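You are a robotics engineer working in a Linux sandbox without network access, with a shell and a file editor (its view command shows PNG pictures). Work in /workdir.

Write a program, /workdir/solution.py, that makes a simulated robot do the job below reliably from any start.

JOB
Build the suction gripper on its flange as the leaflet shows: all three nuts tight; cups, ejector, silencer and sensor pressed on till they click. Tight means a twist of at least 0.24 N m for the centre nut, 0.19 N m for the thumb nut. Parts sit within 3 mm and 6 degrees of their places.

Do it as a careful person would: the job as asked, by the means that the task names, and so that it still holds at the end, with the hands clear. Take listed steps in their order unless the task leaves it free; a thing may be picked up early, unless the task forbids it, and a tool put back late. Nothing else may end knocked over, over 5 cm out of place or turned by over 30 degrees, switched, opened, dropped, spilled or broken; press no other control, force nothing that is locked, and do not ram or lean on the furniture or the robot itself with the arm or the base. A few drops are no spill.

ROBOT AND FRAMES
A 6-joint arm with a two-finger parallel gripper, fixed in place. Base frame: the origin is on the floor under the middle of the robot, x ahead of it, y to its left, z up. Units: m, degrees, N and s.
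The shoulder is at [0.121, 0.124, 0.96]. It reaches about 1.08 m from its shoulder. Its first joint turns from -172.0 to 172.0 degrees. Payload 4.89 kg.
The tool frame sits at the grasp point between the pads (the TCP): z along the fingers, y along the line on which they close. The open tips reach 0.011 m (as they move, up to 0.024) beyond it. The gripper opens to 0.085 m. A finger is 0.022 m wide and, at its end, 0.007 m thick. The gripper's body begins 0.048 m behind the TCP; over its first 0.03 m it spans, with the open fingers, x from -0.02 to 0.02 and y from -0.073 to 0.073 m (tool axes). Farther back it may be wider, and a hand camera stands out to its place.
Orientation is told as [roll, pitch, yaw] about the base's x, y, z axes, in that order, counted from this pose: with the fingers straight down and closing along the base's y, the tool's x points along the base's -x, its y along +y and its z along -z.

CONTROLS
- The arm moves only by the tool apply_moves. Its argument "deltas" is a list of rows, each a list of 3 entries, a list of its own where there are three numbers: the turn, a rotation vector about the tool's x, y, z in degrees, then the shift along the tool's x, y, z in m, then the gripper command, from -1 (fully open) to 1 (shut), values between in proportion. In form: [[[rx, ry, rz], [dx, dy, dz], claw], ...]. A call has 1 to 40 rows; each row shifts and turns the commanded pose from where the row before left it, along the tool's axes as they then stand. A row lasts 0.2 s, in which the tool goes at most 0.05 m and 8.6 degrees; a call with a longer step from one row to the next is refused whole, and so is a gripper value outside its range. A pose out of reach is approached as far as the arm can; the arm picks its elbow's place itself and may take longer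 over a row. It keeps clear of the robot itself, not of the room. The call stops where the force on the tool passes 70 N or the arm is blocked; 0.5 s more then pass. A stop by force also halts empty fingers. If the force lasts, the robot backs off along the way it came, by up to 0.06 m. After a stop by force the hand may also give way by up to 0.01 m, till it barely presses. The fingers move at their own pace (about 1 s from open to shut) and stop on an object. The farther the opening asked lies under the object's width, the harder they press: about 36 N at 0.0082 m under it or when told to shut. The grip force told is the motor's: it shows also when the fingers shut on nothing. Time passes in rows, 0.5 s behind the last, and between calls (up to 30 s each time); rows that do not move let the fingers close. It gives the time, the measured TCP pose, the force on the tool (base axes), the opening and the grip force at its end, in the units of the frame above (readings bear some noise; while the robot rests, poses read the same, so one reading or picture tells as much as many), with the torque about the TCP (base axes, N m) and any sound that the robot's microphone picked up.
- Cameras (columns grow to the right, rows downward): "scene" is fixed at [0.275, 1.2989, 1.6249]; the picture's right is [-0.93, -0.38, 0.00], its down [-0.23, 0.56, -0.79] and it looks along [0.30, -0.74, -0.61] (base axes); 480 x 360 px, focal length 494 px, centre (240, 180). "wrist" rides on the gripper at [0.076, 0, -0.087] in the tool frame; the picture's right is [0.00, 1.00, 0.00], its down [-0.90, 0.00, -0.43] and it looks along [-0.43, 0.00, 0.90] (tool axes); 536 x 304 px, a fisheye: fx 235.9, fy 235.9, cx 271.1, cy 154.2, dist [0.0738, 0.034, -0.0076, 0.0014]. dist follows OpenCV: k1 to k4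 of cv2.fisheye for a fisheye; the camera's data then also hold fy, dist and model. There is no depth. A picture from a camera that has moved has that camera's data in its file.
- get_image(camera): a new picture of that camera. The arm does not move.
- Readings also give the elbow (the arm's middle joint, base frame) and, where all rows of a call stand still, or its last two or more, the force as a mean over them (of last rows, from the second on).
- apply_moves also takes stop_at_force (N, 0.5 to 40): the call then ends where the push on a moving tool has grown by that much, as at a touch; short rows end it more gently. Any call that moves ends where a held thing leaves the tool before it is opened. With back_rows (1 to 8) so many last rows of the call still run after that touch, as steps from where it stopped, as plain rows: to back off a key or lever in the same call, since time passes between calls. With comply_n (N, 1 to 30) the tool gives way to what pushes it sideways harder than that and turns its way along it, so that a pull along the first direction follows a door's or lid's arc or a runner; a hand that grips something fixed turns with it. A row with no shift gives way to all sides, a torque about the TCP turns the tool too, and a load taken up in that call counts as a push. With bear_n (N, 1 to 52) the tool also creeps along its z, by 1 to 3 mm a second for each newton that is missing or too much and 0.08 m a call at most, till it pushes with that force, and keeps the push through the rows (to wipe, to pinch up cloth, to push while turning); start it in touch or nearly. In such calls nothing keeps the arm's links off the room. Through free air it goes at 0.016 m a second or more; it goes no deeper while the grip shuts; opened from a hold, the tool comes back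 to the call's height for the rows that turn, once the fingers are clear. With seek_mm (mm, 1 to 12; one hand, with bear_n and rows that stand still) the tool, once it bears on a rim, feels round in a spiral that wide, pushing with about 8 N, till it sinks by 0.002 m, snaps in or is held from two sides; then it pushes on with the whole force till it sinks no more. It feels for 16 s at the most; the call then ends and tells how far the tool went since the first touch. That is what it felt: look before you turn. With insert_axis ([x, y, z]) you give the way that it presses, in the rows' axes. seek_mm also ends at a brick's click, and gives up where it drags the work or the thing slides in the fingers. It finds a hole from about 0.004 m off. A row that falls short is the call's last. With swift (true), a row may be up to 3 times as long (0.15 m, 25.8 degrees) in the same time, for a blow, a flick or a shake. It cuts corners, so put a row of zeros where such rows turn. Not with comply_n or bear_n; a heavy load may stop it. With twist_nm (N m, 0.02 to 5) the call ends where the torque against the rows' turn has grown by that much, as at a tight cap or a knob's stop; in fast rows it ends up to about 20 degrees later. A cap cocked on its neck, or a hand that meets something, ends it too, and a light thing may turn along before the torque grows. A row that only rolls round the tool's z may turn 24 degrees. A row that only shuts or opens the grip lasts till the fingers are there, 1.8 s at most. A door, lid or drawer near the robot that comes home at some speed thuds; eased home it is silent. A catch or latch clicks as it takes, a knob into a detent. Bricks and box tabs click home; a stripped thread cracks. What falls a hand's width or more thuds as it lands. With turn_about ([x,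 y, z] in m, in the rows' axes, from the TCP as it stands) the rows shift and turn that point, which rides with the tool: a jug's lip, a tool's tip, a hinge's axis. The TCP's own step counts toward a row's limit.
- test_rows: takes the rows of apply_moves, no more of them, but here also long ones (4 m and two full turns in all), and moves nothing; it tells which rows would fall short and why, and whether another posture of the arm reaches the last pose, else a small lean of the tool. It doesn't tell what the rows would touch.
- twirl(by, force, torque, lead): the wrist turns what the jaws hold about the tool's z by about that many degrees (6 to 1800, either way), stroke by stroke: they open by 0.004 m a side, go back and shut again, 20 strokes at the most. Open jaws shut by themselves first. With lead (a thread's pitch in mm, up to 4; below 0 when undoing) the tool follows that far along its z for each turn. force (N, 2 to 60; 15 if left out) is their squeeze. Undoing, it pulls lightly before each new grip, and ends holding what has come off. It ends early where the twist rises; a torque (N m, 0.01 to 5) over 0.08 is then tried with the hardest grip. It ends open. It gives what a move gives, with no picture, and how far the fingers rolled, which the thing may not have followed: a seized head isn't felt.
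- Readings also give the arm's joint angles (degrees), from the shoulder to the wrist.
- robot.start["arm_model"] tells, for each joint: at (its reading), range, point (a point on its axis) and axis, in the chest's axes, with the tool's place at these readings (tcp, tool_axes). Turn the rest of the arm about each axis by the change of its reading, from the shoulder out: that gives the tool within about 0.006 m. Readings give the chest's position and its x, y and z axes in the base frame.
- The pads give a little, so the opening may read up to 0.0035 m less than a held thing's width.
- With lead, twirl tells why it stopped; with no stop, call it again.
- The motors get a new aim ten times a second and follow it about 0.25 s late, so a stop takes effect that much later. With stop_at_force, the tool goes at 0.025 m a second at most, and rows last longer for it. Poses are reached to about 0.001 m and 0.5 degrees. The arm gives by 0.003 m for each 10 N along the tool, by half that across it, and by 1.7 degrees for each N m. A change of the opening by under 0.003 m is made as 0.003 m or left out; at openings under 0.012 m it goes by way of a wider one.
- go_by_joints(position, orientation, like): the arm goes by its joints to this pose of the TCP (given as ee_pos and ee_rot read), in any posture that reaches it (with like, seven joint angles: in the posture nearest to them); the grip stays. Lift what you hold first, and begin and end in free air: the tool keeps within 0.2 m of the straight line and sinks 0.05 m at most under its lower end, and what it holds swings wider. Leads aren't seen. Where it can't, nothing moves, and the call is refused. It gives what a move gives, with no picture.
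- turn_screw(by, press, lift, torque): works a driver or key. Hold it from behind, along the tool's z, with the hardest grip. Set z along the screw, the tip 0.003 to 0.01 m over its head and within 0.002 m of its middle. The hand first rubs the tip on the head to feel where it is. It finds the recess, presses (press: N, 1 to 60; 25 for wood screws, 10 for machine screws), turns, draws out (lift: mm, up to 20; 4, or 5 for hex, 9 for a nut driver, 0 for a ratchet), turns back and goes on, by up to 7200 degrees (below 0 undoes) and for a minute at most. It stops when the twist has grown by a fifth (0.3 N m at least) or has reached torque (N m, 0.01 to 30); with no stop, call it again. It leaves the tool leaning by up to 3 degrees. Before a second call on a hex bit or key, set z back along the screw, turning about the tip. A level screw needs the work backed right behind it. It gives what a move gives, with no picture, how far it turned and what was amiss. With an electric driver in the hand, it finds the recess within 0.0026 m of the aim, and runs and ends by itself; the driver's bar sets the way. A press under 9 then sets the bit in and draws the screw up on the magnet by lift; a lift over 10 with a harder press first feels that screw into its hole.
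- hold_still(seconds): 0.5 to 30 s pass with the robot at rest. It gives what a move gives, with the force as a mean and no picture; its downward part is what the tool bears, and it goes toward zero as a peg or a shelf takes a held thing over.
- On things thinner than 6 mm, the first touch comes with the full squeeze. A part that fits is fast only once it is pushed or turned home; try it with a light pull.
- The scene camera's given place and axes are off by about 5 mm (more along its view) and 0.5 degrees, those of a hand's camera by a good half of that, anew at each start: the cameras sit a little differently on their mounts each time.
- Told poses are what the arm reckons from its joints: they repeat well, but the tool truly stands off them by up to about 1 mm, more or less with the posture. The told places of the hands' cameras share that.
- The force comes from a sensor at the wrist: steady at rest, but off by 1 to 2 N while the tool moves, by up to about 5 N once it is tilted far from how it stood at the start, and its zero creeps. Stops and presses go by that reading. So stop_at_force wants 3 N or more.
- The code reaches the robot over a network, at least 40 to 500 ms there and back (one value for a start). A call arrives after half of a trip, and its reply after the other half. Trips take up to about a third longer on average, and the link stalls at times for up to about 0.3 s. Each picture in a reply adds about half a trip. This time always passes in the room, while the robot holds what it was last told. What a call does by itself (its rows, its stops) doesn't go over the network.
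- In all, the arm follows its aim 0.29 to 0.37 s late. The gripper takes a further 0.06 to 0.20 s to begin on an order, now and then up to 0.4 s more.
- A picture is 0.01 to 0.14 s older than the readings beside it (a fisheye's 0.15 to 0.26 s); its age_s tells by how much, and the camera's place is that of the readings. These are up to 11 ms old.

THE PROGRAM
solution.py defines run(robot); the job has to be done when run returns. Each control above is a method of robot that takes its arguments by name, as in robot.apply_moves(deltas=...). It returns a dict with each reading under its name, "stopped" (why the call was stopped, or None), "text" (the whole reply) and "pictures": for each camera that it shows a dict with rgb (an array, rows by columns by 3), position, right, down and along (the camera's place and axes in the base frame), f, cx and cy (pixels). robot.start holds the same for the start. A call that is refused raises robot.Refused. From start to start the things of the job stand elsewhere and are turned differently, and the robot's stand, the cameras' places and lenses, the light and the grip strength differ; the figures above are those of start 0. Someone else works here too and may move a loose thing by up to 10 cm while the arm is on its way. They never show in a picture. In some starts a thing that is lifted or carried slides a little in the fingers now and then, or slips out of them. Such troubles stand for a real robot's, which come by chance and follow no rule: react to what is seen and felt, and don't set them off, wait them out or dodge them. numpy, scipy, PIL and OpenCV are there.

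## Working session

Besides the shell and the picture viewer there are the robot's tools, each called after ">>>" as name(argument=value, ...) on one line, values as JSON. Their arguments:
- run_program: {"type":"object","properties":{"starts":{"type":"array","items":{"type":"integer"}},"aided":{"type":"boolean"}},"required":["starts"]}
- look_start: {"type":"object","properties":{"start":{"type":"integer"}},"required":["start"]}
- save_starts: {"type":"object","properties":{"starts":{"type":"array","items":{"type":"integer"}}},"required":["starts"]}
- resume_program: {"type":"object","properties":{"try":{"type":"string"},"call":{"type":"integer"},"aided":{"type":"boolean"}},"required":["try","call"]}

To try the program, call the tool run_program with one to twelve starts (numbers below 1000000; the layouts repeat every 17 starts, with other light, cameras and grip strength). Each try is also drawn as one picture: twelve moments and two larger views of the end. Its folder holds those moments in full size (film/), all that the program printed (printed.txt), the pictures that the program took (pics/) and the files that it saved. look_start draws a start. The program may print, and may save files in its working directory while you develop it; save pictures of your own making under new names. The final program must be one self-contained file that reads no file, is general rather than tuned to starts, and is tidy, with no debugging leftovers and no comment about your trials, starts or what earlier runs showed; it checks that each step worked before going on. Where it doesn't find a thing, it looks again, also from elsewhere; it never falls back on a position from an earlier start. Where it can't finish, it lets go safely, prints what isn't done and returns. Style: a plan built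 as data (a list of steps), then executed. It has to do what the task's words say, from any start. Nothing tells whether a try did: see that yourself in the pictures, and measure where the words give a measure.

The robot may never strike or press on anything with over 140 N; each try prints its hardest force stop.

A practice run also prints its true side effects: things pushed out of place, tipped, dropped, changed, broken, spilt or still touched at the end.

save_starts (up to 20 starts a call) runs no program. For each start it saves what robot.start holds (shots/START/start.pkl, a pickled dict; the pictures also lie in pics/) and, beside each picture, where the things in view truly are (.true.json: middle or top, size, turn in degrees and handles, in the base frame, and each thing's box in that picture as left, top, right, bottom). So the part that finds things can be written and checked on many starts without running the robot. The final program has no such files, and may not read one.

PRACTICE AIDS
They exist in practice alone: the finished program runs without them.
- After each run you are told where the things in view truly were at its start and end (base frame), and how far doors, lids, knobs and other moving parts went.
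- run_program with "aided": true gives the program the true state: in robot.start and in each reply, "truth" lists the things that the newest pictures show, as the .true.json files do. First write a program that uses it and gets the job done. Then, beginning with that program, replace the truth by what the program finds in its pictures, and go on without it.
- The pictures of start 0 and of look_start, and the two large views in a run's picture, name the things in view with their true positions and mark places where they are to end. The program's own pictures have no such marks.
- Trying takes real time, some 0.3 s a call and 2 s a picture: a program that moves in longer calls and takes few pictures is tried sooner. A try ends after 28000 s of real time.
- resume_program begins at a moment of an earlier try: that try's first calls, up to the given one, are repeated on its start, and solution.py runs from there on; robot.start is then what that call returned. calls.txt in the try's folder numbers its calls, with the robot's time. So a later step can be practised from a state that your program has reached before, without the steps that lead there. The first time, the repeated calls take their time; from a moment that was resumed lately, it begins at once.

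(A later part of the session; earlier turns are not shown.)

View /workdir/tmp/a.png

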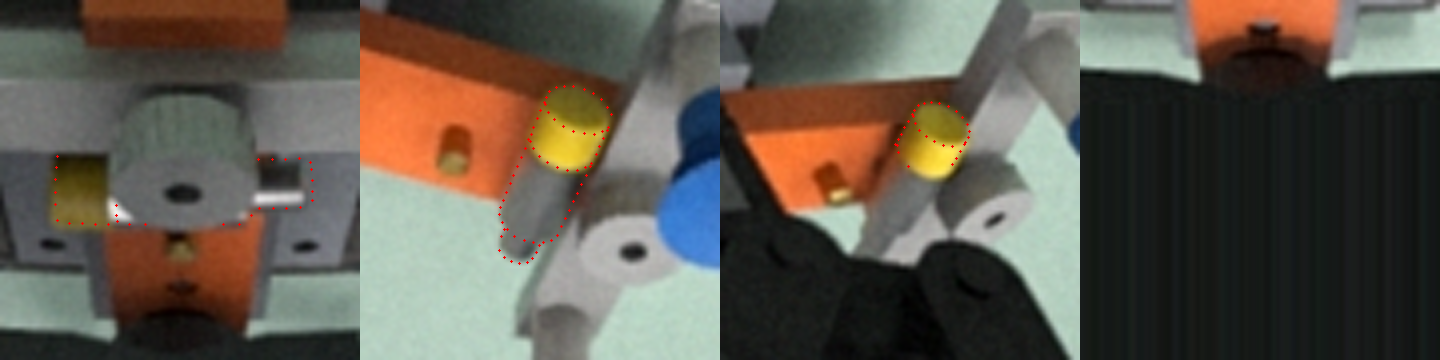

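```bash
cd /workdir; ls; ls dev; wc -l dev/p*.py; cat dev/mk.sh
```

```text
dev
pics
runs
shots
solution.py
start0
tmp
c7.npy
collect.py
dbg.py
lg.py
m1.py
m2.py
m3.py
m4.py
meas.py
mk.sh
names.py
old
p1_shapes.py
p2_vision.py
p3_find.py
p4_room.py
p5_hand.py
p6_job.py
p9_dev.py
sol.py
sub.py
t1.py
t10.py
t11.py
t2.py
t3.py
t4.py
t5.py
t6.py
t7.py
t8.py
t9.py
v1.py
v2.py
v3.py
v4.py
v5.py
v6.py
  407 dev/p1_shapes.py
  309 dev/p2_vision.py
  208 dev/p3_find.py
  274 dev/p4_room.py
  196 dev/p5_hand.py
  437 dev/p6_job.py
   56 dev/p9_dev.py
 1887 total
cd /workdir/dev
if [ "$1" = final ]; then cat p[0-8]_*.py > ../solution.py; else cat p[0-9]_*.py $1 > ../solution.py; fi
python -c "import ast;ast.parse(open('/workdir/solution.py').read())"
```

```bash
cd /workdir; cat dev/p1_shapes.py dev/p2_vision.py
```

```text
"""Builds the suction gripper on its flange, step by step as the leaflet shows.

Lengths are in millimetres, angles in degrees and forces in newtons; they are
converted where the robot is spoken to. Places are in the robot's base frame.
"""
from collections import Counter
from dataclasses import dataclass, field, replace
from functools import cached_property, lru_cache
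from itertools import product

import cv2
import numpy as np
from scipy import ndimage
from scipy.optimize import least_squares
from scipy.spatial import KDTree
from scipy.spatial.distance import cdist
from scipy.spatial.transform import Rotation

X, Y, Z = np.eye(3)
FINGERS_DOWN = np.diag([-1.0, 1.0, -1.0])


class Trouble(Exception):
    """An attempt went wrong; the step may be tried again."""


class GiveUp(Exception):
    """The job cannot be finished."""


# ---------------------------------------------------------------- geometry

def turn(axis, degrees=1.0):
    return Rotation.from_rotvec(np.asarray(axis, float) * degrees, degrees=True).as_matrix()


def unit(v):
    return v / np.maximum(np.linalg.norm(v, axis=-1, keepdims=True), 1e-9)


def bearing(v):
    return float(np.degrees(np.arctan2(v[1], v[0])))


def wrap(degrees, period=360.0):
    return (degrees + period / 2) % period - period / 2


def apart(a, b):
    """Distance seen from above."""
    return np.linalg.norm((np.asarray(a) - b)[..., :2], axis=-1)


def spread(low, high, step, least=1):
    """Evenly spaced values strictly between two ends."""
    n = max(least, round((high - low) / step))
    return low + (np.arange(n) + 0.5) * (high - low) / n


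def spokes(radius, step, least):
    a = spread(0, 2 * np.pi, step / max(radius, 0.1), least)
    return np.stack([np.cos(a), np.sin(a), 0 * a], 1)


def circle(centre, radius):
    out = spokes(radius, 2.5, 14)
    return centre + radius * out, np.cross(Z, out)


def segment(a, b):
    length = np.linalg.norm(b - a)
    s = spread(0.6, length - 0.6, 2.5 + length / 50)
    return a + np.outer(s, unit(b - a)), np.tile(unit(b - a), (len(s), 1))


def joined(pieces):
    return tuple(np.concatenate(column) for column in zip(*pieces))


# ------------------------------------------------------------------ shapes

class Round:
    """An upright cylinder or cone."""

    def __init__(self, paint, z0, z1, r0, r1=None, x=0.0, y=0.0):
        self.paint, self.z0, self.z1, self.r0 = paint, z0, z1, r0
        self.r1 = r0 if r1 is None else r1
        self.axis = np.array([x, y, 0.0])
        self.hull = np.concatenate([circle(self.axis + z * Z, self.radius(z))[0] for z in (z0, z1)])

    def radius(self, z):
        return self.r0 + (self.r1 - self.r0) * (z - self.z0) / (self.z1 - self.z0)

    def depth(self, p):
        z = p[..., 2]
        return np.minimum(np.minimum(z - self.z0, self.z1 - z), self.radius(z) - apart(p, self.axis))

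    def blocks(self, starts, ways):
        """Which of these rays pass through the solid."""
        middle = self.axis + (self.z0 + self.z1) / 2 * Z
        half = np.hypot(max(self.r0, self.r1), (self.z1 - self.z0) / 2)
        first = np.maximum(((middle - starts) * ways).sum(1) - half, 0)
        steps = first[:, None] + np.r_[0, np.arange(0.7, 2 * half, 1.2)]
        return (self.depth(starts[:, None] + steps[..., None] * ways[:, None]) > 0.03).any(1)

    def edges(self, eye):
        low, high = self.axis + self.z0 * Z, self.axis + self.z1 * Z
        out = [circle(low, self.r0), circle(high, self.r1)]
        ratio = self.radius(eye[2]) / apart(eye, self.axis)
        if abs(ratio) < 1:
            for side in (-1, 1):
                way = turn(Z, bearing(eye - self.axis) + side * np.degrees(np.arccos(ratio))) @ X
                out.append(segment(low + self.r0 * way, high + self.r1 * way))
        return out

    def skin(self, step):
        out = []
        slope = (self.r1 - self.r0) / (self.z1 - self.z0)
        for z in spread(self.z0, self.z1, step):
            way = spokes(self.radius(z), step, 8)
            out.append((self.axis + z * Z + self.radius(z) * way, unit(way - slope * Z)))
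        for z, full, up in ((self.z0, self.r0, -Z), (self.z1, self.r1, Z)):
            for r in spread(0, full, step):
                way = spokes(r, step, 3)
                out.append((self.axis + z * Z + r * way, np.tile(up, (len(way), 1))))
        return joined(out)


class Block:
    """A box along the axes of its part."""

    def __init__(self, paint, xs, ys, zs):
        self.paint = paint
        self.low, self.high = np.sort(np.array([xs, ys, zs], float), axis=1).T

    @cached_property
    def hull(self):
        return joined(self.edges(None))[0]

    def depth(self, p):
        return np.minimum(p - self.low, self.high - p).min(-1)

    def blocks(self, starts, ways):
        """Which of these rays pass through the solid."""
        ends = (np.array([self.low + 0.03, self.high - 0.03])[:, None] - starts) / (ways + 1e-12)
        return ends.max(0).min(1) > np.maximum(ends.min(0).max(1), 0)

    def distance(self, p):
        beyond = np.maximum(self.low - p, p - self.high)
        return np.linalg.norm(np.maximum(beyond, 0), axis=-1) + np.minimum(beyond.max(-1), 0)

    def edges(self, eye):
        out = []
        for ends in product((False, True), repeat=3):
            corner = np.where(ends, self.high, self.low)
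            for k in np.flatnonzero(~np.array(ends)):
                out.append(segment(corner, np.where(np.arange(3) == k, self.high, corner)))
        return out

    def skin(self, step):
        out = []
        for k, (level, sign) in product(range(3), ((self.low, -1), (self.high, 1))):
            ticks = [[level[k]] if j == k else spread(self.low[j], self.high[j], step) for j in range(3)]
            points = np.array(list(product(*ticks)))
            out.append((points, np.tile(sign * np.eye(3)[k], (len(points), 1))))
        return joined(out)


class Shape:
    """Solids, and holes (x, y, z, radius) in their faces; the origin is the middle of the foot."""

    def __init__(self, solids, holes=(), step=3.0):
        self.solids, self.holes = solids, holes
        skins = [solid.skin(step) for solid in solids]
        points, normals = joined(skins)
        paints = np.concatenate([[s.paint] * len(p) for s, (p, _) in zip(solids, skins)])
        bare = self.depth(points + 0.5 * normals) < 0
        for x, y, z, r in holes:
            bare &= np.linalg.norm(points - (x, y, z), axis=1) > r + 1
        self.points, self.normals, self.paints = points[bare], normals[bare], paints[bare]
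        self.hull = np.concatenate([solid.hull for solid in solids])
        self.round = all(isinstance(solid, Round) for solid in solids)
        self.middle = (self.points.min(0) + self.points.max(0)) / 2
        self.radius = np.linalg.norm(self.points - self.middle, axis=1).max() + step / 2

    def depth(self, p):
        return np.max([solid.depth(p) for solid in self.solids], axis=0)

    def edges(self, eye):
        lines = [line for solid in self.solids for line in solid.edges(eye)]
        return joined(lines + [circle(np.array(hole[:3], float), hole[3]) for hole in self.holes])


SIDES = (-1, 1)
PIN_X, SOCKET_X, GROOVE_X, POST_Y = 22.0, 60.0, 105.0, 50.0
NEST_TOP, BASE_TOP, BLOCK_TOP, STUD_TOP = 10.0, 14.0, 44.0, 74.0
BEAM_THICK, GROOVE_FLOOR, BEAM_STUD_TOP, NIPPLE_TOP = 16.0, 11.0, 34.0, 26.0
ARM_THICK, POST_TOP, EJECTOR_TOP = 12.0, 45.0, 34.0

SHAPES = {
    "flange": Shape(
        [Block("grey", (-55, 55), (-55, 55), (0, BASE_TOP)),
         Block("grey", (-33.8, 33.8), (-25.4, 25.4), (BASE_TOP, BLOCK_TOP)),
         Round("steel", BLOCK_TOP, STUD_TOP, 3.8)],
        [(42 * i, 42 * j, BASE_TOP, 4.3) for i, j in product(SIDES, SIDES)]
        + [(PIN_X * i, 0, BLOCK_TOP, 4.4) for i in SIDES], step=4.0),
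    "nest": Shape(
        [Block("grey", *[(55.5 * i, 70 * i), (25 * j, 70 * j)][::order], (0, NEST_TOP))
         for i, j, order in product(SIDES, SIDES, SIDES)], step=4.0),
    "leaflet": Shape([Block("grey", (-212, 212), (0, 2), (0, 303))], step=10.0),
    "pin": Shape([Round("steel", 0.4, 27.5, 3.75)], step=2.0),
    "beam": Shape(
        [Block("orange", (-93.3, 93.3), (-18, 18), (0, BEAM_THICK))]
        + [Block("orange", (93.3 * i, 116.7 * i), (-18, 18), (0, GROOVE_FLOOR)) for i in SIDES]
        + [Block("orange", (116.7 * i, 125 * i), (-18, 18), (0, BEAM_THICK)) for i in SIDES]
        + [Round("steel", GROOVE_FLOOR, BEAM_STUD_TOP - 0.5, 2.9, x=GROOVE_X * i) for i in SIDES]
        + [Round("brass", BEAM_THICK, NIPPLE_TOP - 0.5, 4.0, x=SOCKET_X)],
        [(0, 0, BEAM_THICK, 4.55), (-SOCKET_X, 0, BEAM_THICK, 5.2)]
        + [(PIN_X * i, 0, BEAM_THICK, 4.25) for i in SIDES], step=4.0),
    "centre nut": Shape([Round("black", 0, 7, 9), Round("black", 7, 22, 18.1)], [(0, 0, 22, 4.35)]),
    "cross arm": Shape(
        [Block("metal", (-11, 11), (-61.5, 61.5), (0, ARM_THICK))]
        + [Round("brass", ARM_THICK, POST_TOP - 0.5, 3.4, y=POST_Y * i) for i in SIDES],
        [(0, 0, ARM_THICK, 3.65)]),
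    "thumb nut": Shape([Round("metal", 0, 4, 7), Round("metal", 4, 16, 12.5)], [(0, 0, 16, 3.2)]),
    "sleeve": Shape([Round("metal", 0, 23.6, 8)], [(0, 0, 23.6, 3.65), (0, 0, 0, 3.65)]),
    "cup": Shape([Round("blue", 0, 11.5, 9.3), Round("blue", 11.5, 16.5, 9.3, 11.8),
                  Round("blue", 18, 25, 9, 14.85)]),
    "sensor": Shape([Round("steel", 0, 12, 4.9), Round("steel", 12, 38, 7.9), Round("yellow", 38, 49.7, 7.9)]),
    "ejector": Shape([Block("green", (-16, 16), (-13.8, 13.8), (0, 25.7)), Round("brass", 25.7, EJECTOR_TOP, 8.8)],
                     [(0, 0, EJECTOR_TOP, 5.1)]),
    "silencer": Shape([Round("brown", 0, 7, 4.4), Round("brown", 7, 24.6, 9, 6.8)]),
}


@dataclass(eq=False)
class Thing:
    """A shape at a place."""
    kind: str
    origin: np.ndarray
    axes: np.ndarray = field(default_factory=lambda: np.eye(3))

    @property
    def shape(self):
        return SHAPES[self.kind]

    @property
    def middle(self):
        return self.world(self.shape.middle)

    @property
    def yaw(self):
        return bearing(self.axes[:, 0])

    @property
    def tilt(self):
        return round(np.degrees(np.arccos(np.clip(self.axes[2, 2], -1, 1))))

    @property
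    def next_tilt(self):
        """What one turn of the hand can bring the tilt down to."""
        return 90 if self.tilt > 120 else 0

    @property
    def upright(self):
        return self.tilt < 25

    @property
    def points(self):
        return self.world(self.shape.points)

    def world(self, p):
        return np.asarray(p, float) @ self.axes.T + self.origin

    def local(self, p):
        return (p - self.origin) @ self.axes

    def moved(self, shift, spin=(0, 0, 0), pivot=None):
        rotation = turn(spin)
        pivot = self.middle if pivot is None else pivot
        return replace(self, origin=pivot + rotation @ (self.origin - pivot) + shift, axes=rotation @ self.axes)

    def seen_from(self, frame):
        return replace(self, origin=frame.local(self.origin), axes=frame.axes.T @ self.axes)

    def carried_by(self, frame):
        return replace(self, origin=frame.world(self.origin), axes=frame.axes @ self.axes)

    def hides(self, points, eye):
        """Which of the points lie in or behind this thing, seen from the eye."""
        rays = unit(eye - points)
        along = ((self.middle - points) * rays).sum(1)
        aside = np.linalg.norm(points + along[:, None] * rays - self.middle, axis=1)
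        near = (aside < self.shape.radius) & (along > -self.shape.radius)
        hidden = np.zeros(len(points), bool)
        if near.any():
            starts, ways = self.local(points[near] + 0.5 * rays[near]), rays[near] @ self.axes
            hidden[near] = np.any([solid.blocks(starts, ways) for solid in self.shape.solids], axis=0)
        return hidden


# -------------------------------------------------------------- the gripper

FULL_OPENING = 85.0
CAMERA_AT = np.array([76.0, 0.0, -87.0])


def tip_reach(opening):
    """How far the finger tips stand beyond the TCP; they swing on a parallel linkage."""
    return float(np.sqrt(57.1 ** 2 - (opening / 2 - 4.9) ** 2) - 32.8)


@lru_cache
def finger_blocks(opening):
    """Both fingers with their links, in the tool frame."""
    half, tip = opening / 2, tip_reach(opening)
    pieces = ((11, 7, 0), (11, 12, 8), (20, 17, 32), (14, 33, 39), (20, max(31, 58 - half), 62))
    return [Block("black", (-x, x), (side * half, side * (half + out)), (-70, tip - back))
            for side, (x, out, back) in product(SIDES, pieces)]


FINGER_SWEEP = [Block("black", (-20, 20), (-76, 76), (-70, -21)), Block("black", (-20, 20), (-60, 60), (-70, -8)),
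                Block("black", (-11, 11), (-55, 55), (-70, 12)), Block("black", (-11, 11), (-36, 36), (-70, 24))]
PALM = Block("black", (-20, 20), (-25, 25), (-100, -49))
HAND_BLOCKS = [Block("black", (-20, 20), (-64, 64), (-100, -48)),
               Block("black", (-57, 40), (-45, 45), (-290, -70)),
               Block("black", (40, 104), (-18, 18), (-125, -76))]


@dataclass(frozen=True, eq=False)
class Pose:
    """The TCP's place, the way the camera faces (yaw) and how far the fingers lean that way."""
    at: np.ndarray
    yaw: float
    lean: float = 0.0

    @cached_property
    def axes(self):
        return turn(Z, self.yaw) @ turn(Y, -self.lean) @ FINGERS_DOWN

    @staticmethod
    def of(at, axes, near_yaw=0.0):
        yaw = near_yaw + wrap(bearing(axes[:, 1]) - 90 - near_yaw)
        return Pose(at, yaw, bearing((-axes[2, 2], axes[:, 2] @ turn(Z, yaw) @ X)))

    def shifted(self, by):
        return replace(self, at=self.at + by)

    def world(self, p):
        return np.asarray(p, float) @ self.axes.T + self.at

    def local(self, p):
        return (p - self.at) @ self.axes

    def steps_to(self, goal, step):
        """Poses on the straight way to the goal, no farther apart than one row may go."""
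        change = (goal.at - self.at, goal.yaw - self.yaw, goal.lean - self.lean)
        n = int(np.ceil(max(np.linalg.norm(change[0]) / step, np.hypot(*change[1:]) / 7.5, 0.5)))
        return [Pose(self.at + s * change[0], self.yaw + s * change[1], self.lean + s * change[2])
                for s in np.arange(1, n + 1) / n]


class Reach:
    """Closed-form kinematics of the arm, with the link lengths read from its model."""

    def __init__(self, start):
        model = start["arm_model"]
        points = 1e3 * (np.array(model["point"]) + start["chest position"])
        side = np.array(model["axis"][1])
        flat = points - np.outer((points - points[0]) @ side, side)
        self.base = points[0]
        self.offsets = (points - points[0]) @ side
        self.upper, self.fore = (np.linalg.norm(flat[a] - flat[b]) for a, b in ((3, 1), (4, 3)))
        to_tcp = 1e3 * (np.array(model["tcp"]) - model["point"][5])
        self.wrist, self.hand = abs(to_tcp @ model["axis"][5]), abs(to_tcp @ model["axis"][6])

    def posture(self, pose, spare=12.0):
        """The last joint's angle and the corners of the arm from the elbow on; None without some reach to spare."""
< truncated lines 379-416 >
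...v2.BORDER_REPLICATE)
    return values.reshape((-1,) + image.shape[2:])[:len(flat)].reshape(uv.shape[:-1] + image.shape[2:])


def ramp(value, low, high):
    return np.clip((value - low) / (high - low), 0, 1)


# Per paint: log red/green and log blue/green against the bench, the tolerance, and the range of log brightness.
PAINTS = {"orange": (0.82, -0.52, 0.35, -2.0, 1.0), "blue": (-0.44, 0.54, 0.35, -2.0, 1.0),
          "green": (-0.47, -0.22, 0.25, -2.0, 1.0), "brown": (0.29, -0.47, 0.22, -1.4, 0.0),
          "yellow": (0.26, -0.9, 0.45, -0.5, 1.0), "brass": (0.2, -0.3, 1.2, -2.0, 1.0),
          "black": (0.07, 0.07, 0.17, -3.0, -0.45), "grey": (0.11, 0.11, 0.12, -2.0, 1.0),
          "metal": (0.11, 0.05, 0.12, -0.8, 1.0), "steel": (0.04, 0.04, 0.2, -1.1, 1.0)}


class View:
    """A picture with its camera. Colours are told against the bench's green, which cancels light and cast."""

    def __init__(self, picture, mount=None, tool=None, opening=None):
        self.picture = picture
        self.mount = np.zeros(6) if mount is None else mount
        self.told_eye = 1e3 * np.array(picture["position"], float)
        self.told_axes = Rotation.from_matrix(
            np.array([picture["right"], picture["down"], picture["along"]], float).T).as_matrix()
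        self.tool, self.opening, self.painted = tool, opening, {}
        rgb = cv2.GaussianBlur(np.asarray(picture["rgb"], np.float32), (0, 0), 0.7)
        logs = np.log(rgb + 6)
        colour = np.dstack([logs[..., 0] - logs[..., 1], logs[..., 2] - logs[..., 1], logs[..., 1]])
        bench = self.bench_colour(colour)
        self.colour = colour - bench
        self.foreign = self.unlike_bench()
        opponent = np.array([[0.4, 0.45, 0.15], [1.1, -1.1, 0], [0, -0.9, 0.9]], np.float32)
        self.signal = rgb @ opponent.T / np.exp(bench[2])
        gx, gy = (cv2.Sobel(self.signal, -1, *order, scale=0.125) for order in ((1, 0), (0, 1)))
        self.grain = np.dstack([(gx * gx).sum(2), (gx * gy).sum(2), (gy * gy).sum(2)])
        self.open = np.zeros(rgb.shape[:2], np.float32)
        self.open[3:-3, 3:-3] = 1
        if tool is not None:
            self.mask_hand(opening)

    @staticmethod
    def bench_colour(colour):
        red, blue, level = colour.reshape(-1, 3).T
        greenish = (red > -0.3) & (red < -0.035) & (blue > -0.3) & (blue < -0.02) & (level > 4.3)
        if greenish.sum() < 500:
            return np.array([-0.13, -0.11, 5.2], np.float32)
        counts, reds, blues = np.histogram2d(red[greenish], blue[greenish], 30, [[-0.3, 0], [-0.3, 0]])
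        i, j = np.unravel_index(ndimage.gaussian_filter(counts, 1).argmax(), counts.shape)
        greenish &= np.hypot(red - reds[i] - 0.005, blue - blues[j] - 0.005) < 0.04
        return np.median(colour.reshape(-1, 3)[greenish], axis=0)

    def unlike_bench(self):
        """From 0 to 1 per pixel. Polished steel mirrors the bench's green and shows by its darkness alone."""
        tinted, level = ramp(np.hypot(*self.colour[..., :2].T).T, 0.04, 0.08), self.colour[..., 2]
        foreign = tinted
        for _ in range(2):
            total, weight = (cv2.GaussianBlur(image * (1.001 - foreign), (0, 0), 9) for image in (level, 1))
            foreign = np.maximum(tinted, ramp(abs(level - total / weight), 0.12, 0.25))
        return foreign

    def paint(self, name):
        """From 0 to 1 per pixel: how much it looks like that paint."""
        if name not in self.painted:
            red, blue, tolerance, darkest, brightest = PAINTS[name]
            level = self.colour[..., 2]
            off = np.hypot(self.colour[..., 0] - red, self.colour[..., 1] - blue)
            self.painted[name] = (ramp(off, 1.2 * tolerance, 0.7 * tolerance) * self.foreign
                                  * ramp(np.minimum(level - darkest, brightest - level), -0.1, 0.1))
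        return self.painted[name]

    def covered(self, things, margin=3):
        """1 in the pixels that these things take up."""
        mask = np.zeros_like(self.open)
        for thing in things:
            for solid in thing.shape.solids:
                points = thing.world(solid.hull)
                points = points[(points - self.eye) @ self.told_axes[:, 2] > 1]
                if len(points):
                    cv2.fillConvexPoly(mask, cv2.convexHull(self.project(points).round().astype(np.int32)), 1)
        return cv2.dilate(mask, np.ones((2 * margin + 1,) * 2, np.uint8))

    def mask_hand(self, opening):
        for block in finger_blocks(opening) + [PALM]:
            outline = self.project(self.tool.world(block.hull))
            cv2.fillConvexPoly(self.open, cv2.convexHull(outline.round().astype(np.int32)), 0)
        self.open = cv2.erode(self.open, np.ones((3, 3), np.uint8))
        rows, columns = np.indices(self.open.shape)
        self.open[np.hypot(columns - self.picture["cx"], rows - self.picture["cy"]) > 1.14 * self.picture["f"]] = 0

    def camera(self, mount=None):
        mount = self.mount if mount is None else mount
        return self.told_eye + self.told_axes @ mount[:3], self.told_axes @ turn(mount[3:])

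    @property
    def eye(self):
        return self.camera()[0]

    def project(self, points, mount=None):
        eye, axes = self.camera(mount)
        q, lens = (points - eye) @ axes, self.picture
        if lens.get("model") == "fisheye":
            off = np.hypot(q[..., 0], q[..., 1]) + 1e-9
            angle = np.arctan2(off, q[..., 2])
            scale = angle * np.polyval([*lens["dist"][::-1], 1], angle ** 2) / off
        else:
            scale = 1 / np.maximum(q[..., 2], 1e-3)
        return q[..., :2] * scale[..., None] * (lens["f"], lens.get("fy", lens["f"])) + (lens["cx"], lens["cy"])

    def shows(self, uv):
        return sample(self.open, uv) > 0.99

    def unhidden(self, points, things):
        seen = self.shows(self.project(points))
        for thing in things:
            if seen.any():
                seen[seen] = ~thing.hides(points[seen], self.eye)
        return seen

    def outline(self, thing, others=()):
        """The thing's edges that can be seen: points in space and their normals in the picture."""
        points, tangents = thing.shape.edges(thing.local(self.eye))
        points, tangents = thing.world(points), tangents @ thing.axes.T
        seen = self.unhidden(points, [thing, *others])
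        points, tangents = points[seen], tangents[seen]
        foreshortened = np.linalg.norm(np.cross(tangents, unit(points - self.eye)), axis=1)
        keep = np.diff(np.floor(np.cumsum(np.minimum(1.3 * foreshortened, 1))), prepend=0) > 0
        along = unit(self.project(points[keep] + 0.2 * tangents[keep]) - self.project(points[keep]))
        return points[keep], along[:, ::-1] * (1, -1)

    def edge_strength(self, uv, normals):
        """From 0 to 1: how plainly an edge with that normal passes there."""
        xx, xy, yy = np.moveaxis(sample(self.grain, uv), -1, 0)
        across = np.maximum(xx * normals[..., 0] ** 2 + 2 * xy * normals.prod(-1) + yy * normals[..., 1] ** 2, 0)
        lead = np.maximum(np.sqrt(across) - np.sqrt(np.maximum(xx + yy - across, 0)), 0)
        return lead / (lead + 0.03)

    def nearest_edges(self, uv, normals, reach):
        """Where the picture's edges cross the normals, and how much each crossing counts."""
        offsets = np.arange(-reach - 1, reach + 1.01, 0.25)
        rays = uv[:, None] + offsets[:, None] * normals[:, None]
        along = 0.8 * normals[:, None, ::-1] * (1, -1)
        profile = sum(sample(self.signal, rays + k * along) for k in (-1, 0, 1)) / 3
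        slope = ndimage.gaussian_filter1d(np.linalg.norm(profile[:, 4:] - profile[:, :-4], axis=-1), 1.5, axis=1)
        offsets, inner = offsets[3:-3], slope[:, 1:-1]
        peaks = (inner >= slope[:, :-2]) & (inner > slope[:, 2:])
        merit = peaks * np.sqrt(inner) * np.exp(-0.5 * (offsets / reach) ** 2)
        rows, best = np.arange(len(uv)), merit.argmax(1)
        before, peak, after = (slope[rows, best + k] for k in range(3))
        fine = np.clip(0.5 * (before - after) / np.minimum(before - 2 * peak + after, -1e-9), -1, 1)
        weights = peaks[rows, best] * ramp(peak, 0.015, 0.09)
        return uv + (offsets[best] + 0.25 * fine)[:, None] * normals, weights


# ------------------------------------------------------------------ fitting

def slides(*ways):
    """Freedoms of a fit: (shift, spin, how far it may be off)."""
    return [(way, np.zeros(3), doubt) for way, doubt in ways]


def spins(*ways):
    return [(np.zeros(3), way, doubt) for way, doubt in ways]


ON_BENCH = slides((X, 10), (Y, 10)) + spins((Z, 10))
MOUNT_DOUBT = np.array([3, 3, 5, 0.3, 0.3, 0.3])


def align(thing, views, others, span, step, yaws=(0,)):
    """The best of all shifts and turns on a grid, by the edges that the views show."""
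    ticks = np.arange(-span, span + 0.01, step)
    shifts = np.array(list(product(ticks, ticks, [0.0])))
    best, best_score = thing, -1.0
    for yaw in yaws:
        turned = thing.moved(0, yaw * Z)
        total, count = 0.0, 10
        for view in views:
            points, normals = view.outline(turned, others)
            keep = slice(None, None, 1 + len(points) // 200)
            if len(points):
                total += view.edge_strength(view.project(points[keep] + shifts[:, None]), normals[keep]).sum(1)
                count += len(points[keep])
        if np.max(total) / count > best_score:
            best, best_score = turned.moved(shifts[np.argmax(total)]), np.max(total) / count
    return best


def refine(thing, views, others, freedoms, reaches=(3, 2, 1.5, 1.5), mount=None, pivot=None):
    """Least-squares fit of the thing's edges to the views; a given camera mount is fitted too, in place."""
    shifts, turns, doubts = (np.array(column, float) for column in zip(*freedoms))
    n = len(freedoms)
    start, state = thing, np.zeros(n) if mount is None else np.r_[np.zeros(n), mount]
    doubts = doubts if mount is None else np.r_[doubts, MOUNT_DOUBT]

    def placed(x):
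        return start.moved(x[:n] @ shifts, x[:n] @ turns, pivot)

    for reach in reaches:
        thing, matches = placed(state), []
        for view in views:
            points, normals = view.outline(thing, others)
            if len(points):
                matches.append((view, thing.local(points), normals,
                                *view.nearest_edges(view.project(points), normals, reach)))
        if not matches:
            break

        def misfit(x):
            at = placed(x)
            return np.concatenate([((view.project(at.world(points), None if mount is None else x[n:]) - found)
                                    * normals).sum(1) for view, points, normals, found, _ in matches])

        errors, trust = misfit(state), np.concatenate([match[4] for match in matches])
        slopes = np.stack([(misfit(state + 0.01 * e) - errors) / 0.01 for e in np.eye(len(state))], 1)
        change = np.zeros(len(state))
        for _ in range(4):
            weights = trust / (1 + ((errors + slopes @ change) / (0.3 * reach)) ** 2)
            change = -np.linalg.solve(slopes.T * weights @ slopes + np.diag(doubts ** -2.0),
                                      slopes.T @ (weights * errors) + state / doubts ** 2)
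        state = state + change
        if mount is not None:
            mount[:] = state[n:]
    return placed(state)


def edge_support(thing, views, others=()):
    """The share of the thing's edges that the views show right where they should be."""
    hits, count = 0.0, 5
    for view in views:
        points, normals = view.outline(thing, others)
        if len(points):
            uv = view.project(points)
            slack = max(1.0, 0.9 * view.picture["f"] / np.linalg.norm(thing.middle - view.eye))
            found, weights = view.nearest_edges(uv, normals, 2 * slack)
            hits += (np.sqrt(weights) * ramp(np.linalg.norm(found - uv, axis=1) / slack, 1.4, 0.6)).sum()
            count += len(points)
    return hits / count


def paint_support(thing, views, others=()):
    """The share of the thing's visible skin that has the right colour."""
    hits, count = 0.0, 3
    keep = slice(None, None, 1 + len(thing.shape.points) // 300)
    normals, paints = thing.shape.normals[keep] @ thing.axes.T, thing.shape.paints[keep]
    points = thing.points[keep] + 0.3 * normals
    for view in views:
        seen = (unit(view.eye - points) * normals).sum(1) > 0.3
        seen[seen] = view.unhidden(points[seen], [thing, *others])
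        for name in set(paints[seen]):
            hits += sample(view.paint(name), view.project(points[seen & (paints == name)])).sum()
        count += seen.sum()
    return hits / count


def support(thing, views, others=()):
    return edge_support(thing, views, others) * paint_support(thing, views, others)


def calibrate(flange, views, mount):
    """Fits the flange to each view alone, then finds the camera mount (in place) that makes them agree."""
    alone = [refine(align(flange, [view], [], 16, 1, (-2, 0, 2)), [view], [], ON_BENCH + slides((Z, 8)),
                    (4, 3, 3, 2, 1.5)) for view in views]
    seen = [view.project(fit.points[::40]) for view, fit in zip(views, alone)]

    def placed(x):
        return flange.moved(x[0] * X + x[1] * Y, x[2] * Z)

    def misfit(x):
        return np.concatenate([(view.project(placed(x).points[::40], x[3:]) - uv).ravel()
                               for view, uv in zip(views, seen)] + [x[3:] / MOUNT_DOUBT])

    best = least_squares(misfit, np.r_[0, 0, 0, mount], loss="soft_l1").x
    mount[:] = best[3:]
    return refine(placed(best), views, [], ON_BENCH, (3, 2, 2, 1.5, 1.5), mount=mount)


def ground_grid(centre, axes, half_x, half_y, step):
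    xs, ys = np.meshgrid(np.arange(-half_x, half_x + 1, step), np.arange(-half_y, half_y + 1, step), indexing="ij")
    return centre + np.stack([xs, ys, 0 * xs], -1) @ axes.T


def flange_guesses(view, grid, step):
    """Places on the grid that look like a dark grey square amid bare bench, best first."""
    uv = view.project(grid)
    red, blue, level = np.moveaxis(sample(view.colour, uv), -1, 0)
    seen = view.shows(uv)
    grey = seen & (abs(red - 0.14) < 0.09) & (abs(blue - 0.13) < 0.09) & (level < 0.1) & (level > -1.6)
    bench = seen & (np.hypot(red, blue) < 0.06)
    orange = seen & (red > 0.6) & (blue < -0.2)

    def share(mask, size):
        return ndimage.uniform_filter(mask.astype(np.float32), round(size / step) | 1, mode="constant")

    def ring(mask):
        return share(mask, 300) * 300 ** 2 - share(mask, 200) * 200 ** 2

    score = share(share(grey, 100), 30) * (ring(bench) / np.maximum(ring(seen), 2e4)) ** 0.5
    score *= 1 + ramp(share(orange, 560) * 560 ** 2, 1000, 5000)
    peaks = (score == ndimage.maximum_filter(score, round(160 / step))) & (score > 0.25)
    return grid[peaks][np.argsort(-score[peaks])]
```

```bash
cd /workdir; sed -n 376,410p dev/p1_shapes.py; sed -n 1,12p dev/p2_vision.py; cat dev/p3_find.py
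```

```text
    def posture(self, pose, spare=12.0):
        """The last joint's angle and the corners of the arm from the elbow on; None without some reach to spare."""
        tool = pose.axes
        top = pose.at - self.hand * tool[:, 2]
        radius = apart(top, self.base)
        if radius < self.offsets[6] + 90:
            return None
        first = bearing(top - self.base) - np.degrees(np.arcsin(self.offsets[6] / radius))
        ahead, side, _ = turn(Z, first).T
        outward = unit(np.cross(tool[:, 2], side))
        knuckle = top - self.wrist * outward
        r, h = (knuckle - self.base) @ ahead, knuckle[2] - self.base[2]
        span = np.hypot(r, h)
        if not 190 < span < self.upper + self.fore - spare:
            return None
        rise = np.arctan2(h, r) + np.arccos((span ** 2 + self.upper ** 2 - self.fore ** 2) / (2 * span * self.upper))
        elbow = self.base + self.upper * (np.cos(rise) * ahead + np.sin(rise) * Z) + self.offsets[3] * side
        last = bearing((-outward @ tool[:, 0], outward @ tool[:, 1]))
        last += 360 * round((first - pose.yaw - last) / 360)
        if abs(last) > 172 - spare:
            return None
        return last, np.array([elbow, knuckle + (self.offsets[4] - self.offsets[5]) * side, knuckle, top])

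    def facing(self, point):
        """The yaw at which the last joint is mid-range over this point."""
        return bearing(point - self.base) - np.degrees(np.arcsin(min(1, self.offsets[6] / apart(point, self.base))))

    def unwound(self, pose):
        """The same pose with its yaw on the turn that the last joint can make."""
        middle = self.facing(pose.at)
        return replace(pose, yaw=middle + wrap(pose.yaw - middle))


# ---------------------------------------------------------------- pictures

def sample(image, uv):
    """Bilinear look-up at any array of pixel places."""
    flat = uv.reshape(-1, 2).astype(np.float32)
    padded = np.resize(flat, (-(-len(flat) // 1024), 1024, 2))
    values = cv2.remap(image, padded, None, cv2.INTER_LINEAR, borderMode=cv2.BORDER_REPLICATE)
    return values.reshape((-1,) + image.shape[2:])[:len(flat)].reshape(uv.shape[:-1] + image.shape[2:])




# ------------------------------------------------------------ finding parts

def tipped(axis, *angles):
    return [turn(axis, angle) for angle in angles]


@dataclass(frozen=True, eq=False)
class Grip:
    """A point of the part that comes between the pads, its width there, and the axis of closing (None: any)."""
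    centre: tuple
    width: float
    across: np.ndarray = None


@dataclass(frozen=True)
class Sort:
    """What is known of a kind of part."""
    paint: str              # the colour that tells it in pictures
    top: float              # the height of the face on which it is felt
    fallen: list            # how it can rest besides upright
    grips: list             # where to hold it; the first is the one to mount it with
    straddle: float = 0.0   # the opening at which the finger tips pass a stud that stands out of that face
    period: float = 360.0   # the turn after which it is the same
    alike: tuple = (0,)     # turns after which it looks nearly the same


SORTS = {
    "beam": Sort("orange", BEAM_THICK, tipped(X, 90, -90, 180),
                 [Grip((x, 0, 9), 36, Y) for x in (0, -40, 40)] + [Grip((GROOVE_X, 0, 28), 6)],
                 straddle=14),
    "cross arm": Sort("metal", ARM_THICK, tipped(Y, 90, 167, 180),
                      [Grip((0, y, 11), 22, X) for y in (0, -28, 28)] + [Grip((0, POST_Y * i, 27), 7) for i in SIDES],
                      straddle=13, period=180),
    "centre nut": Sort("black", 22, tipped(Y, 90, 180), [Grip((0, 0, 13), 36)]),
    "ejector": Sort("green", EJECTOR_TOP, tipped(Y, 90, 180) + tipped(X, 90),
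                    [Grip((0, 0, 13), 28, Y), Grip((0, 0, 13), 32, X)], period=180, alike=(0, 90)),
    "cup": Sort("blue", 25, tipped(Y, 77.5, 180), [Grip((0, 0, 18), 30)]),
    "sensor": Sort("yellow", 50, tipped(Y, 90, 180), [Grip((0, 0, 35), 16)]),
    "silencer": Sort("brown", 25, tipped(Y, 97, 180), [Grip((0, 0, 12), 18)]),
    "thumb nut": Sort("metal", 16, tipped(Y, 90, 180), [Grip((0, 0, 10), 25)]),
    "sleeve": Sort("metal", 24, tipped(Y, 90), [Grip((0, 0, 15), 16)], straddle=12),
    "pin": Sort("steel", 28, tipped(Y, 90), [Grip((0, 0, 23), 8)]),
}
PLAUSIBLE, FAINT = 0.42, 0.1     # the support that a new find needs, and a part where it was seen before
LEAFLET_LEAN = 30.0


def resting(kind, axes, level):
    """The part with these axes on the bench, its middle over the origin."""
    thing = Thing(kind, np.zeros(3), axes)
    return thing.moved(np.r_[-thing.middle[:2], level - thing.world(thing.shape.hull)[:, 2].min()])


def overlap(a, b):
    if np.linalg.norm(a.middle - b.middle) > a.shape.radius + b.shape.radius:
        return False
    small, large = sorted((a, b), key=lambda thing: thing.shape.radius)
    return large.shape.depth(large.local(np.vstack([small.points, small.middle]))).max() > 1.2


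def showing(views, point, most=3, things=()):
    """The nearest views that show this point."""
    near = [view for view in views if view.unhidden(point[None], things)[0]]
    return sorted(near, key=lambda view: np.linalg.norm(view.eye - point))[:most]


def around(things, thing, margin=60):
    return [other for other in things if other is not thing
            and apart(other.middle, thing.middle) < other.shape.radius + thing.shape.radius + margin]


def right_way_round(beam, views, others):
    """The beam's socket and nipple have the same outline from above, but only the nipple's top is yellow."""
    tops = beam.world([(SOCKET_X * side, 0, NIPPLE_TOP) for side in SIDES])
    lead = sum(np.diff(sample(view.colour, view.project(tops)) @ (-1, -1, 1))[0]
               for view in views if view.unhidden(tops, others).all())
    return beam.moved(0, 180 * Z) if lead < 0 else beam


def settled(thing, views, others):
    """The thing slid and turned on the bench till it fits, after its support."""
    thing = refine(thing, views, others, ON_BENCH, (5, 3, 2, 1.5))
    if thing.kind == "beam" and thing.upright:
        thing = right_way_round(thing, views, others)
    return support(thing, views, others), thing


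class Search:
    """Looks for parts in a patch of the bench; things that are known already are blanked out of the views."""
    STEP = 2.5

    def __init__(self, views, known, axes, centre, half_x, half_y):
        self.views, self.known, self.axes, self.level = views, [], axes, centre[2]
        self.grid = ground_grid(centre, axes, half_x, half_y, self.STEP)
        self.bare = [view.open for view in views]
        self.blank(known)
        self.clear = np.max([sample(view.open * (1 - view.foreign), view.project(self.grid))
                             * (apart(self.grid, view.eye) < 400) for view in views], axis=0)
        self.ground = self.outline()

    def outline(self):
        """The cells that are on the bench."""
        patches, _ = ndimage.label(ndimage.binary_opening(self.clear > 0.5, iterations=3))
        mask = np.zeros(patches.shape, np.uint8)
        if patches.any():
            cells = np.argwhere(patches == 1 + np.bincount(patches.ravel())[1:].argmax())
            cv2.fillConvexPoly(mask, cv2.convexHull(cells[:, ::-1].astype(np.int32)), 1)
        return ndimage.binary_erosion(mask, iterations=2)

    def blank(self, things):
        self.known += things
        self.bare = [bare * (1 - view.covered(things, 1)) for view, bare in zip(self.views, self.bare)]
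        self.layers = {}

    def layer(self, paint, height):
        """How well the views agree that this paint is at this height over each cell."""
        if (paint, height) not in self.layers:
            total, weight, points = 0.0, 0.02, self.grid + height * Z
            for view, bare in zip(self.views, self.bare):
                seen, match = np.moveaxis(sample(np.dstack([bare, view.paint(paint)]), view.project(points)), -1, 0)
                seen = seen * ramp(apart(points, view.eye), 420, 150)
                total, weight = total + seen * match, weight + seen
            self.layers[paint, height] = ((total / weight) ** 2).astype(np.float32)
        return self.layers[paint, height]

    def stencil(self, thing, solids, height):
        """The solids' section at this height, less a band round it."""
        half = self.STEP * np.ceil(thing.shape.radius / self.STEP + 4)
        cells = thing.local(ground_grid((self.level + height) * Z, self.axes, half, half, self.STEP))
        depth = np.max([solid.depth(cells) for solid in solids], axis=0)
        inside = depth > -0.5
        band = ndimage.binary_dilation(inside, iterations=4) & ~ndimage.binary_dilation(inside)
        return (inside / max(inside.sum(), 1) - 1.2 * band / max(band.sum(), 1)).astype(np.float32)

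    def seeds(self, kind, axes, most):
        """Rough places of the part resting with these axes, with the range of its turn that is left open."""
        sort, model = SORTS[kind], resting(kind, axes, self.level)
        solids = [solid for solid in model.shape.solids if solid.paint == sort.paint]
        height = 2 * round((model.world(np.concatenate([s.hull for s in solids]))[:, 2].mean() - self.level) / 2)
        spun = model.shape.round and abs(axes[2, 2]) > 0.9
        step = 360.0 if spun else min(15.0, 600 / model.shape.radius)
        turned = [model.moved(0, yaw * Z) for yaw in spread(0, sort.period if model.upright else 360, step)]
        scores = np.array([cv2.filter2D(self.layer(sort.paint, height), -1, self.stencil(thing, solids, height),
                                        borderType=cv2.BORDER_CONSTANT) for thing in turned])
        best = scores.max(0) * self.ground
        peaks = np.argwhere((best == ndimage.maximum_filter(best, 7)) & (best > 0.08))
        for i, j in sorted(peaks, key=lambda cell: -best[tuple(cell)])[:most]:
            seed = turned[scores[:, i, j].argmax()].moved(self.grid[i, j] * (1, 1, 0))
            for end in sort.alike if model.upright or spun else (0, 180):
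                yield seed.moved(0, end * Z), (0,) if spun else np.linspace(-step, step, 7)

    def fitted(self, seed, yaws):
        others = around(self.known, seed)
        views = showing(self.views, seed.middle, things=others)
        return settled(align(seed, views, others, 6, 1.5, yaws), views, others)

    def find(self, kind, count, rests):
        """The best-supported parts of this kind that overlap nothing; they are known from then on."""
        if count < 1:
            return []
        fits = [self.fitted(*seed) for axes in rests for seed in self.seeds(kind, axes, count + 6)]
        found = []
        for score, thing in sorted(fits, key=lambda fit: -fit[0]):
            if score > PLAUSIBLE and len(found) < count and not any(overlap(thing, other) for other in self.known):
                found.append(thing)
                self.blank([thing])
        return found

    def leaflet(self):
        """The leaflet, by the straight front of the patch of bench that it hides behind the flange."""
        cells = ground_grid(np.zeros(3), np.eye(3), 250, 100, self.STEP)
        behind = (self.grid - self.grid.mean((0, 1))) @ self.axes[:, 1] > 0
        trials = []
        for yaw in range(-24, 25, 2):
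            x, y, _ = np.moveaxis(cells @ turn(Z, yaw), -1, 0)
            inside = (abs(x) < 212) & (y > 0) & (y < 25)
            band = (abs(x) < 240) & (y > -20) & (y < 25) & ~inside
            score = behind * cv2.filter2D(self.clear, -1, (band / band.sum() - inside / inside.sum()))
            trials.append((score.max(), yaw, self.grid.reshape(-1, 3)[score.argmax()]))
        _, yaw, foot = max(trials, key=lambda trial: trial[0])
        sheet = Thing("leaflet", foot, self.axes @ turn(Z, yaw) @ turn(X, -LEAFLET_LEAN))
        sheet = refine(sheet, showing(self.views, foot, 4), [], ON_BENCH, (6, 4, 3, 2), pivot=foot)
        self.blank([sheet])
        return sheet

    def clutter(self):
        """Points on whatever else stands in the patch, taken to be as high as a low tray."""
        strange = np.max([sample(view.open * view.foreign * (1 - view.covered(self.known, 5)), view.project(self.grid))
                          * (apart(self.grid, view.eye) < 400) for view in self.views], axis=0)
        cells = ndimage.binary_opening((strange > 0.5) & (self.clear < 0.3), iterations=1)
        rim = cells & ~ndimage.binary_erosion(cells)
        rim[::3, ::3] = cells[::3, ::3]
        return np.concatenate([self.grid[rim] + height * Z for height in (4, 11, 18, 25)])


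class SearchOnTop(Search):
    """Looks for parts that have come to rest on faces of the work, at the height of the patch."""

    def outline(self):
        below = self.grid - 1.5 * Z
        face = np.any([thing.shape.depth(thing.local(below)) > 0 for thing in self.known], axis=0)
        return ndimage.binary_dilation(face, iterations=4)

    def blank(self, things):
        self.known += things
        self.layers = {}
```

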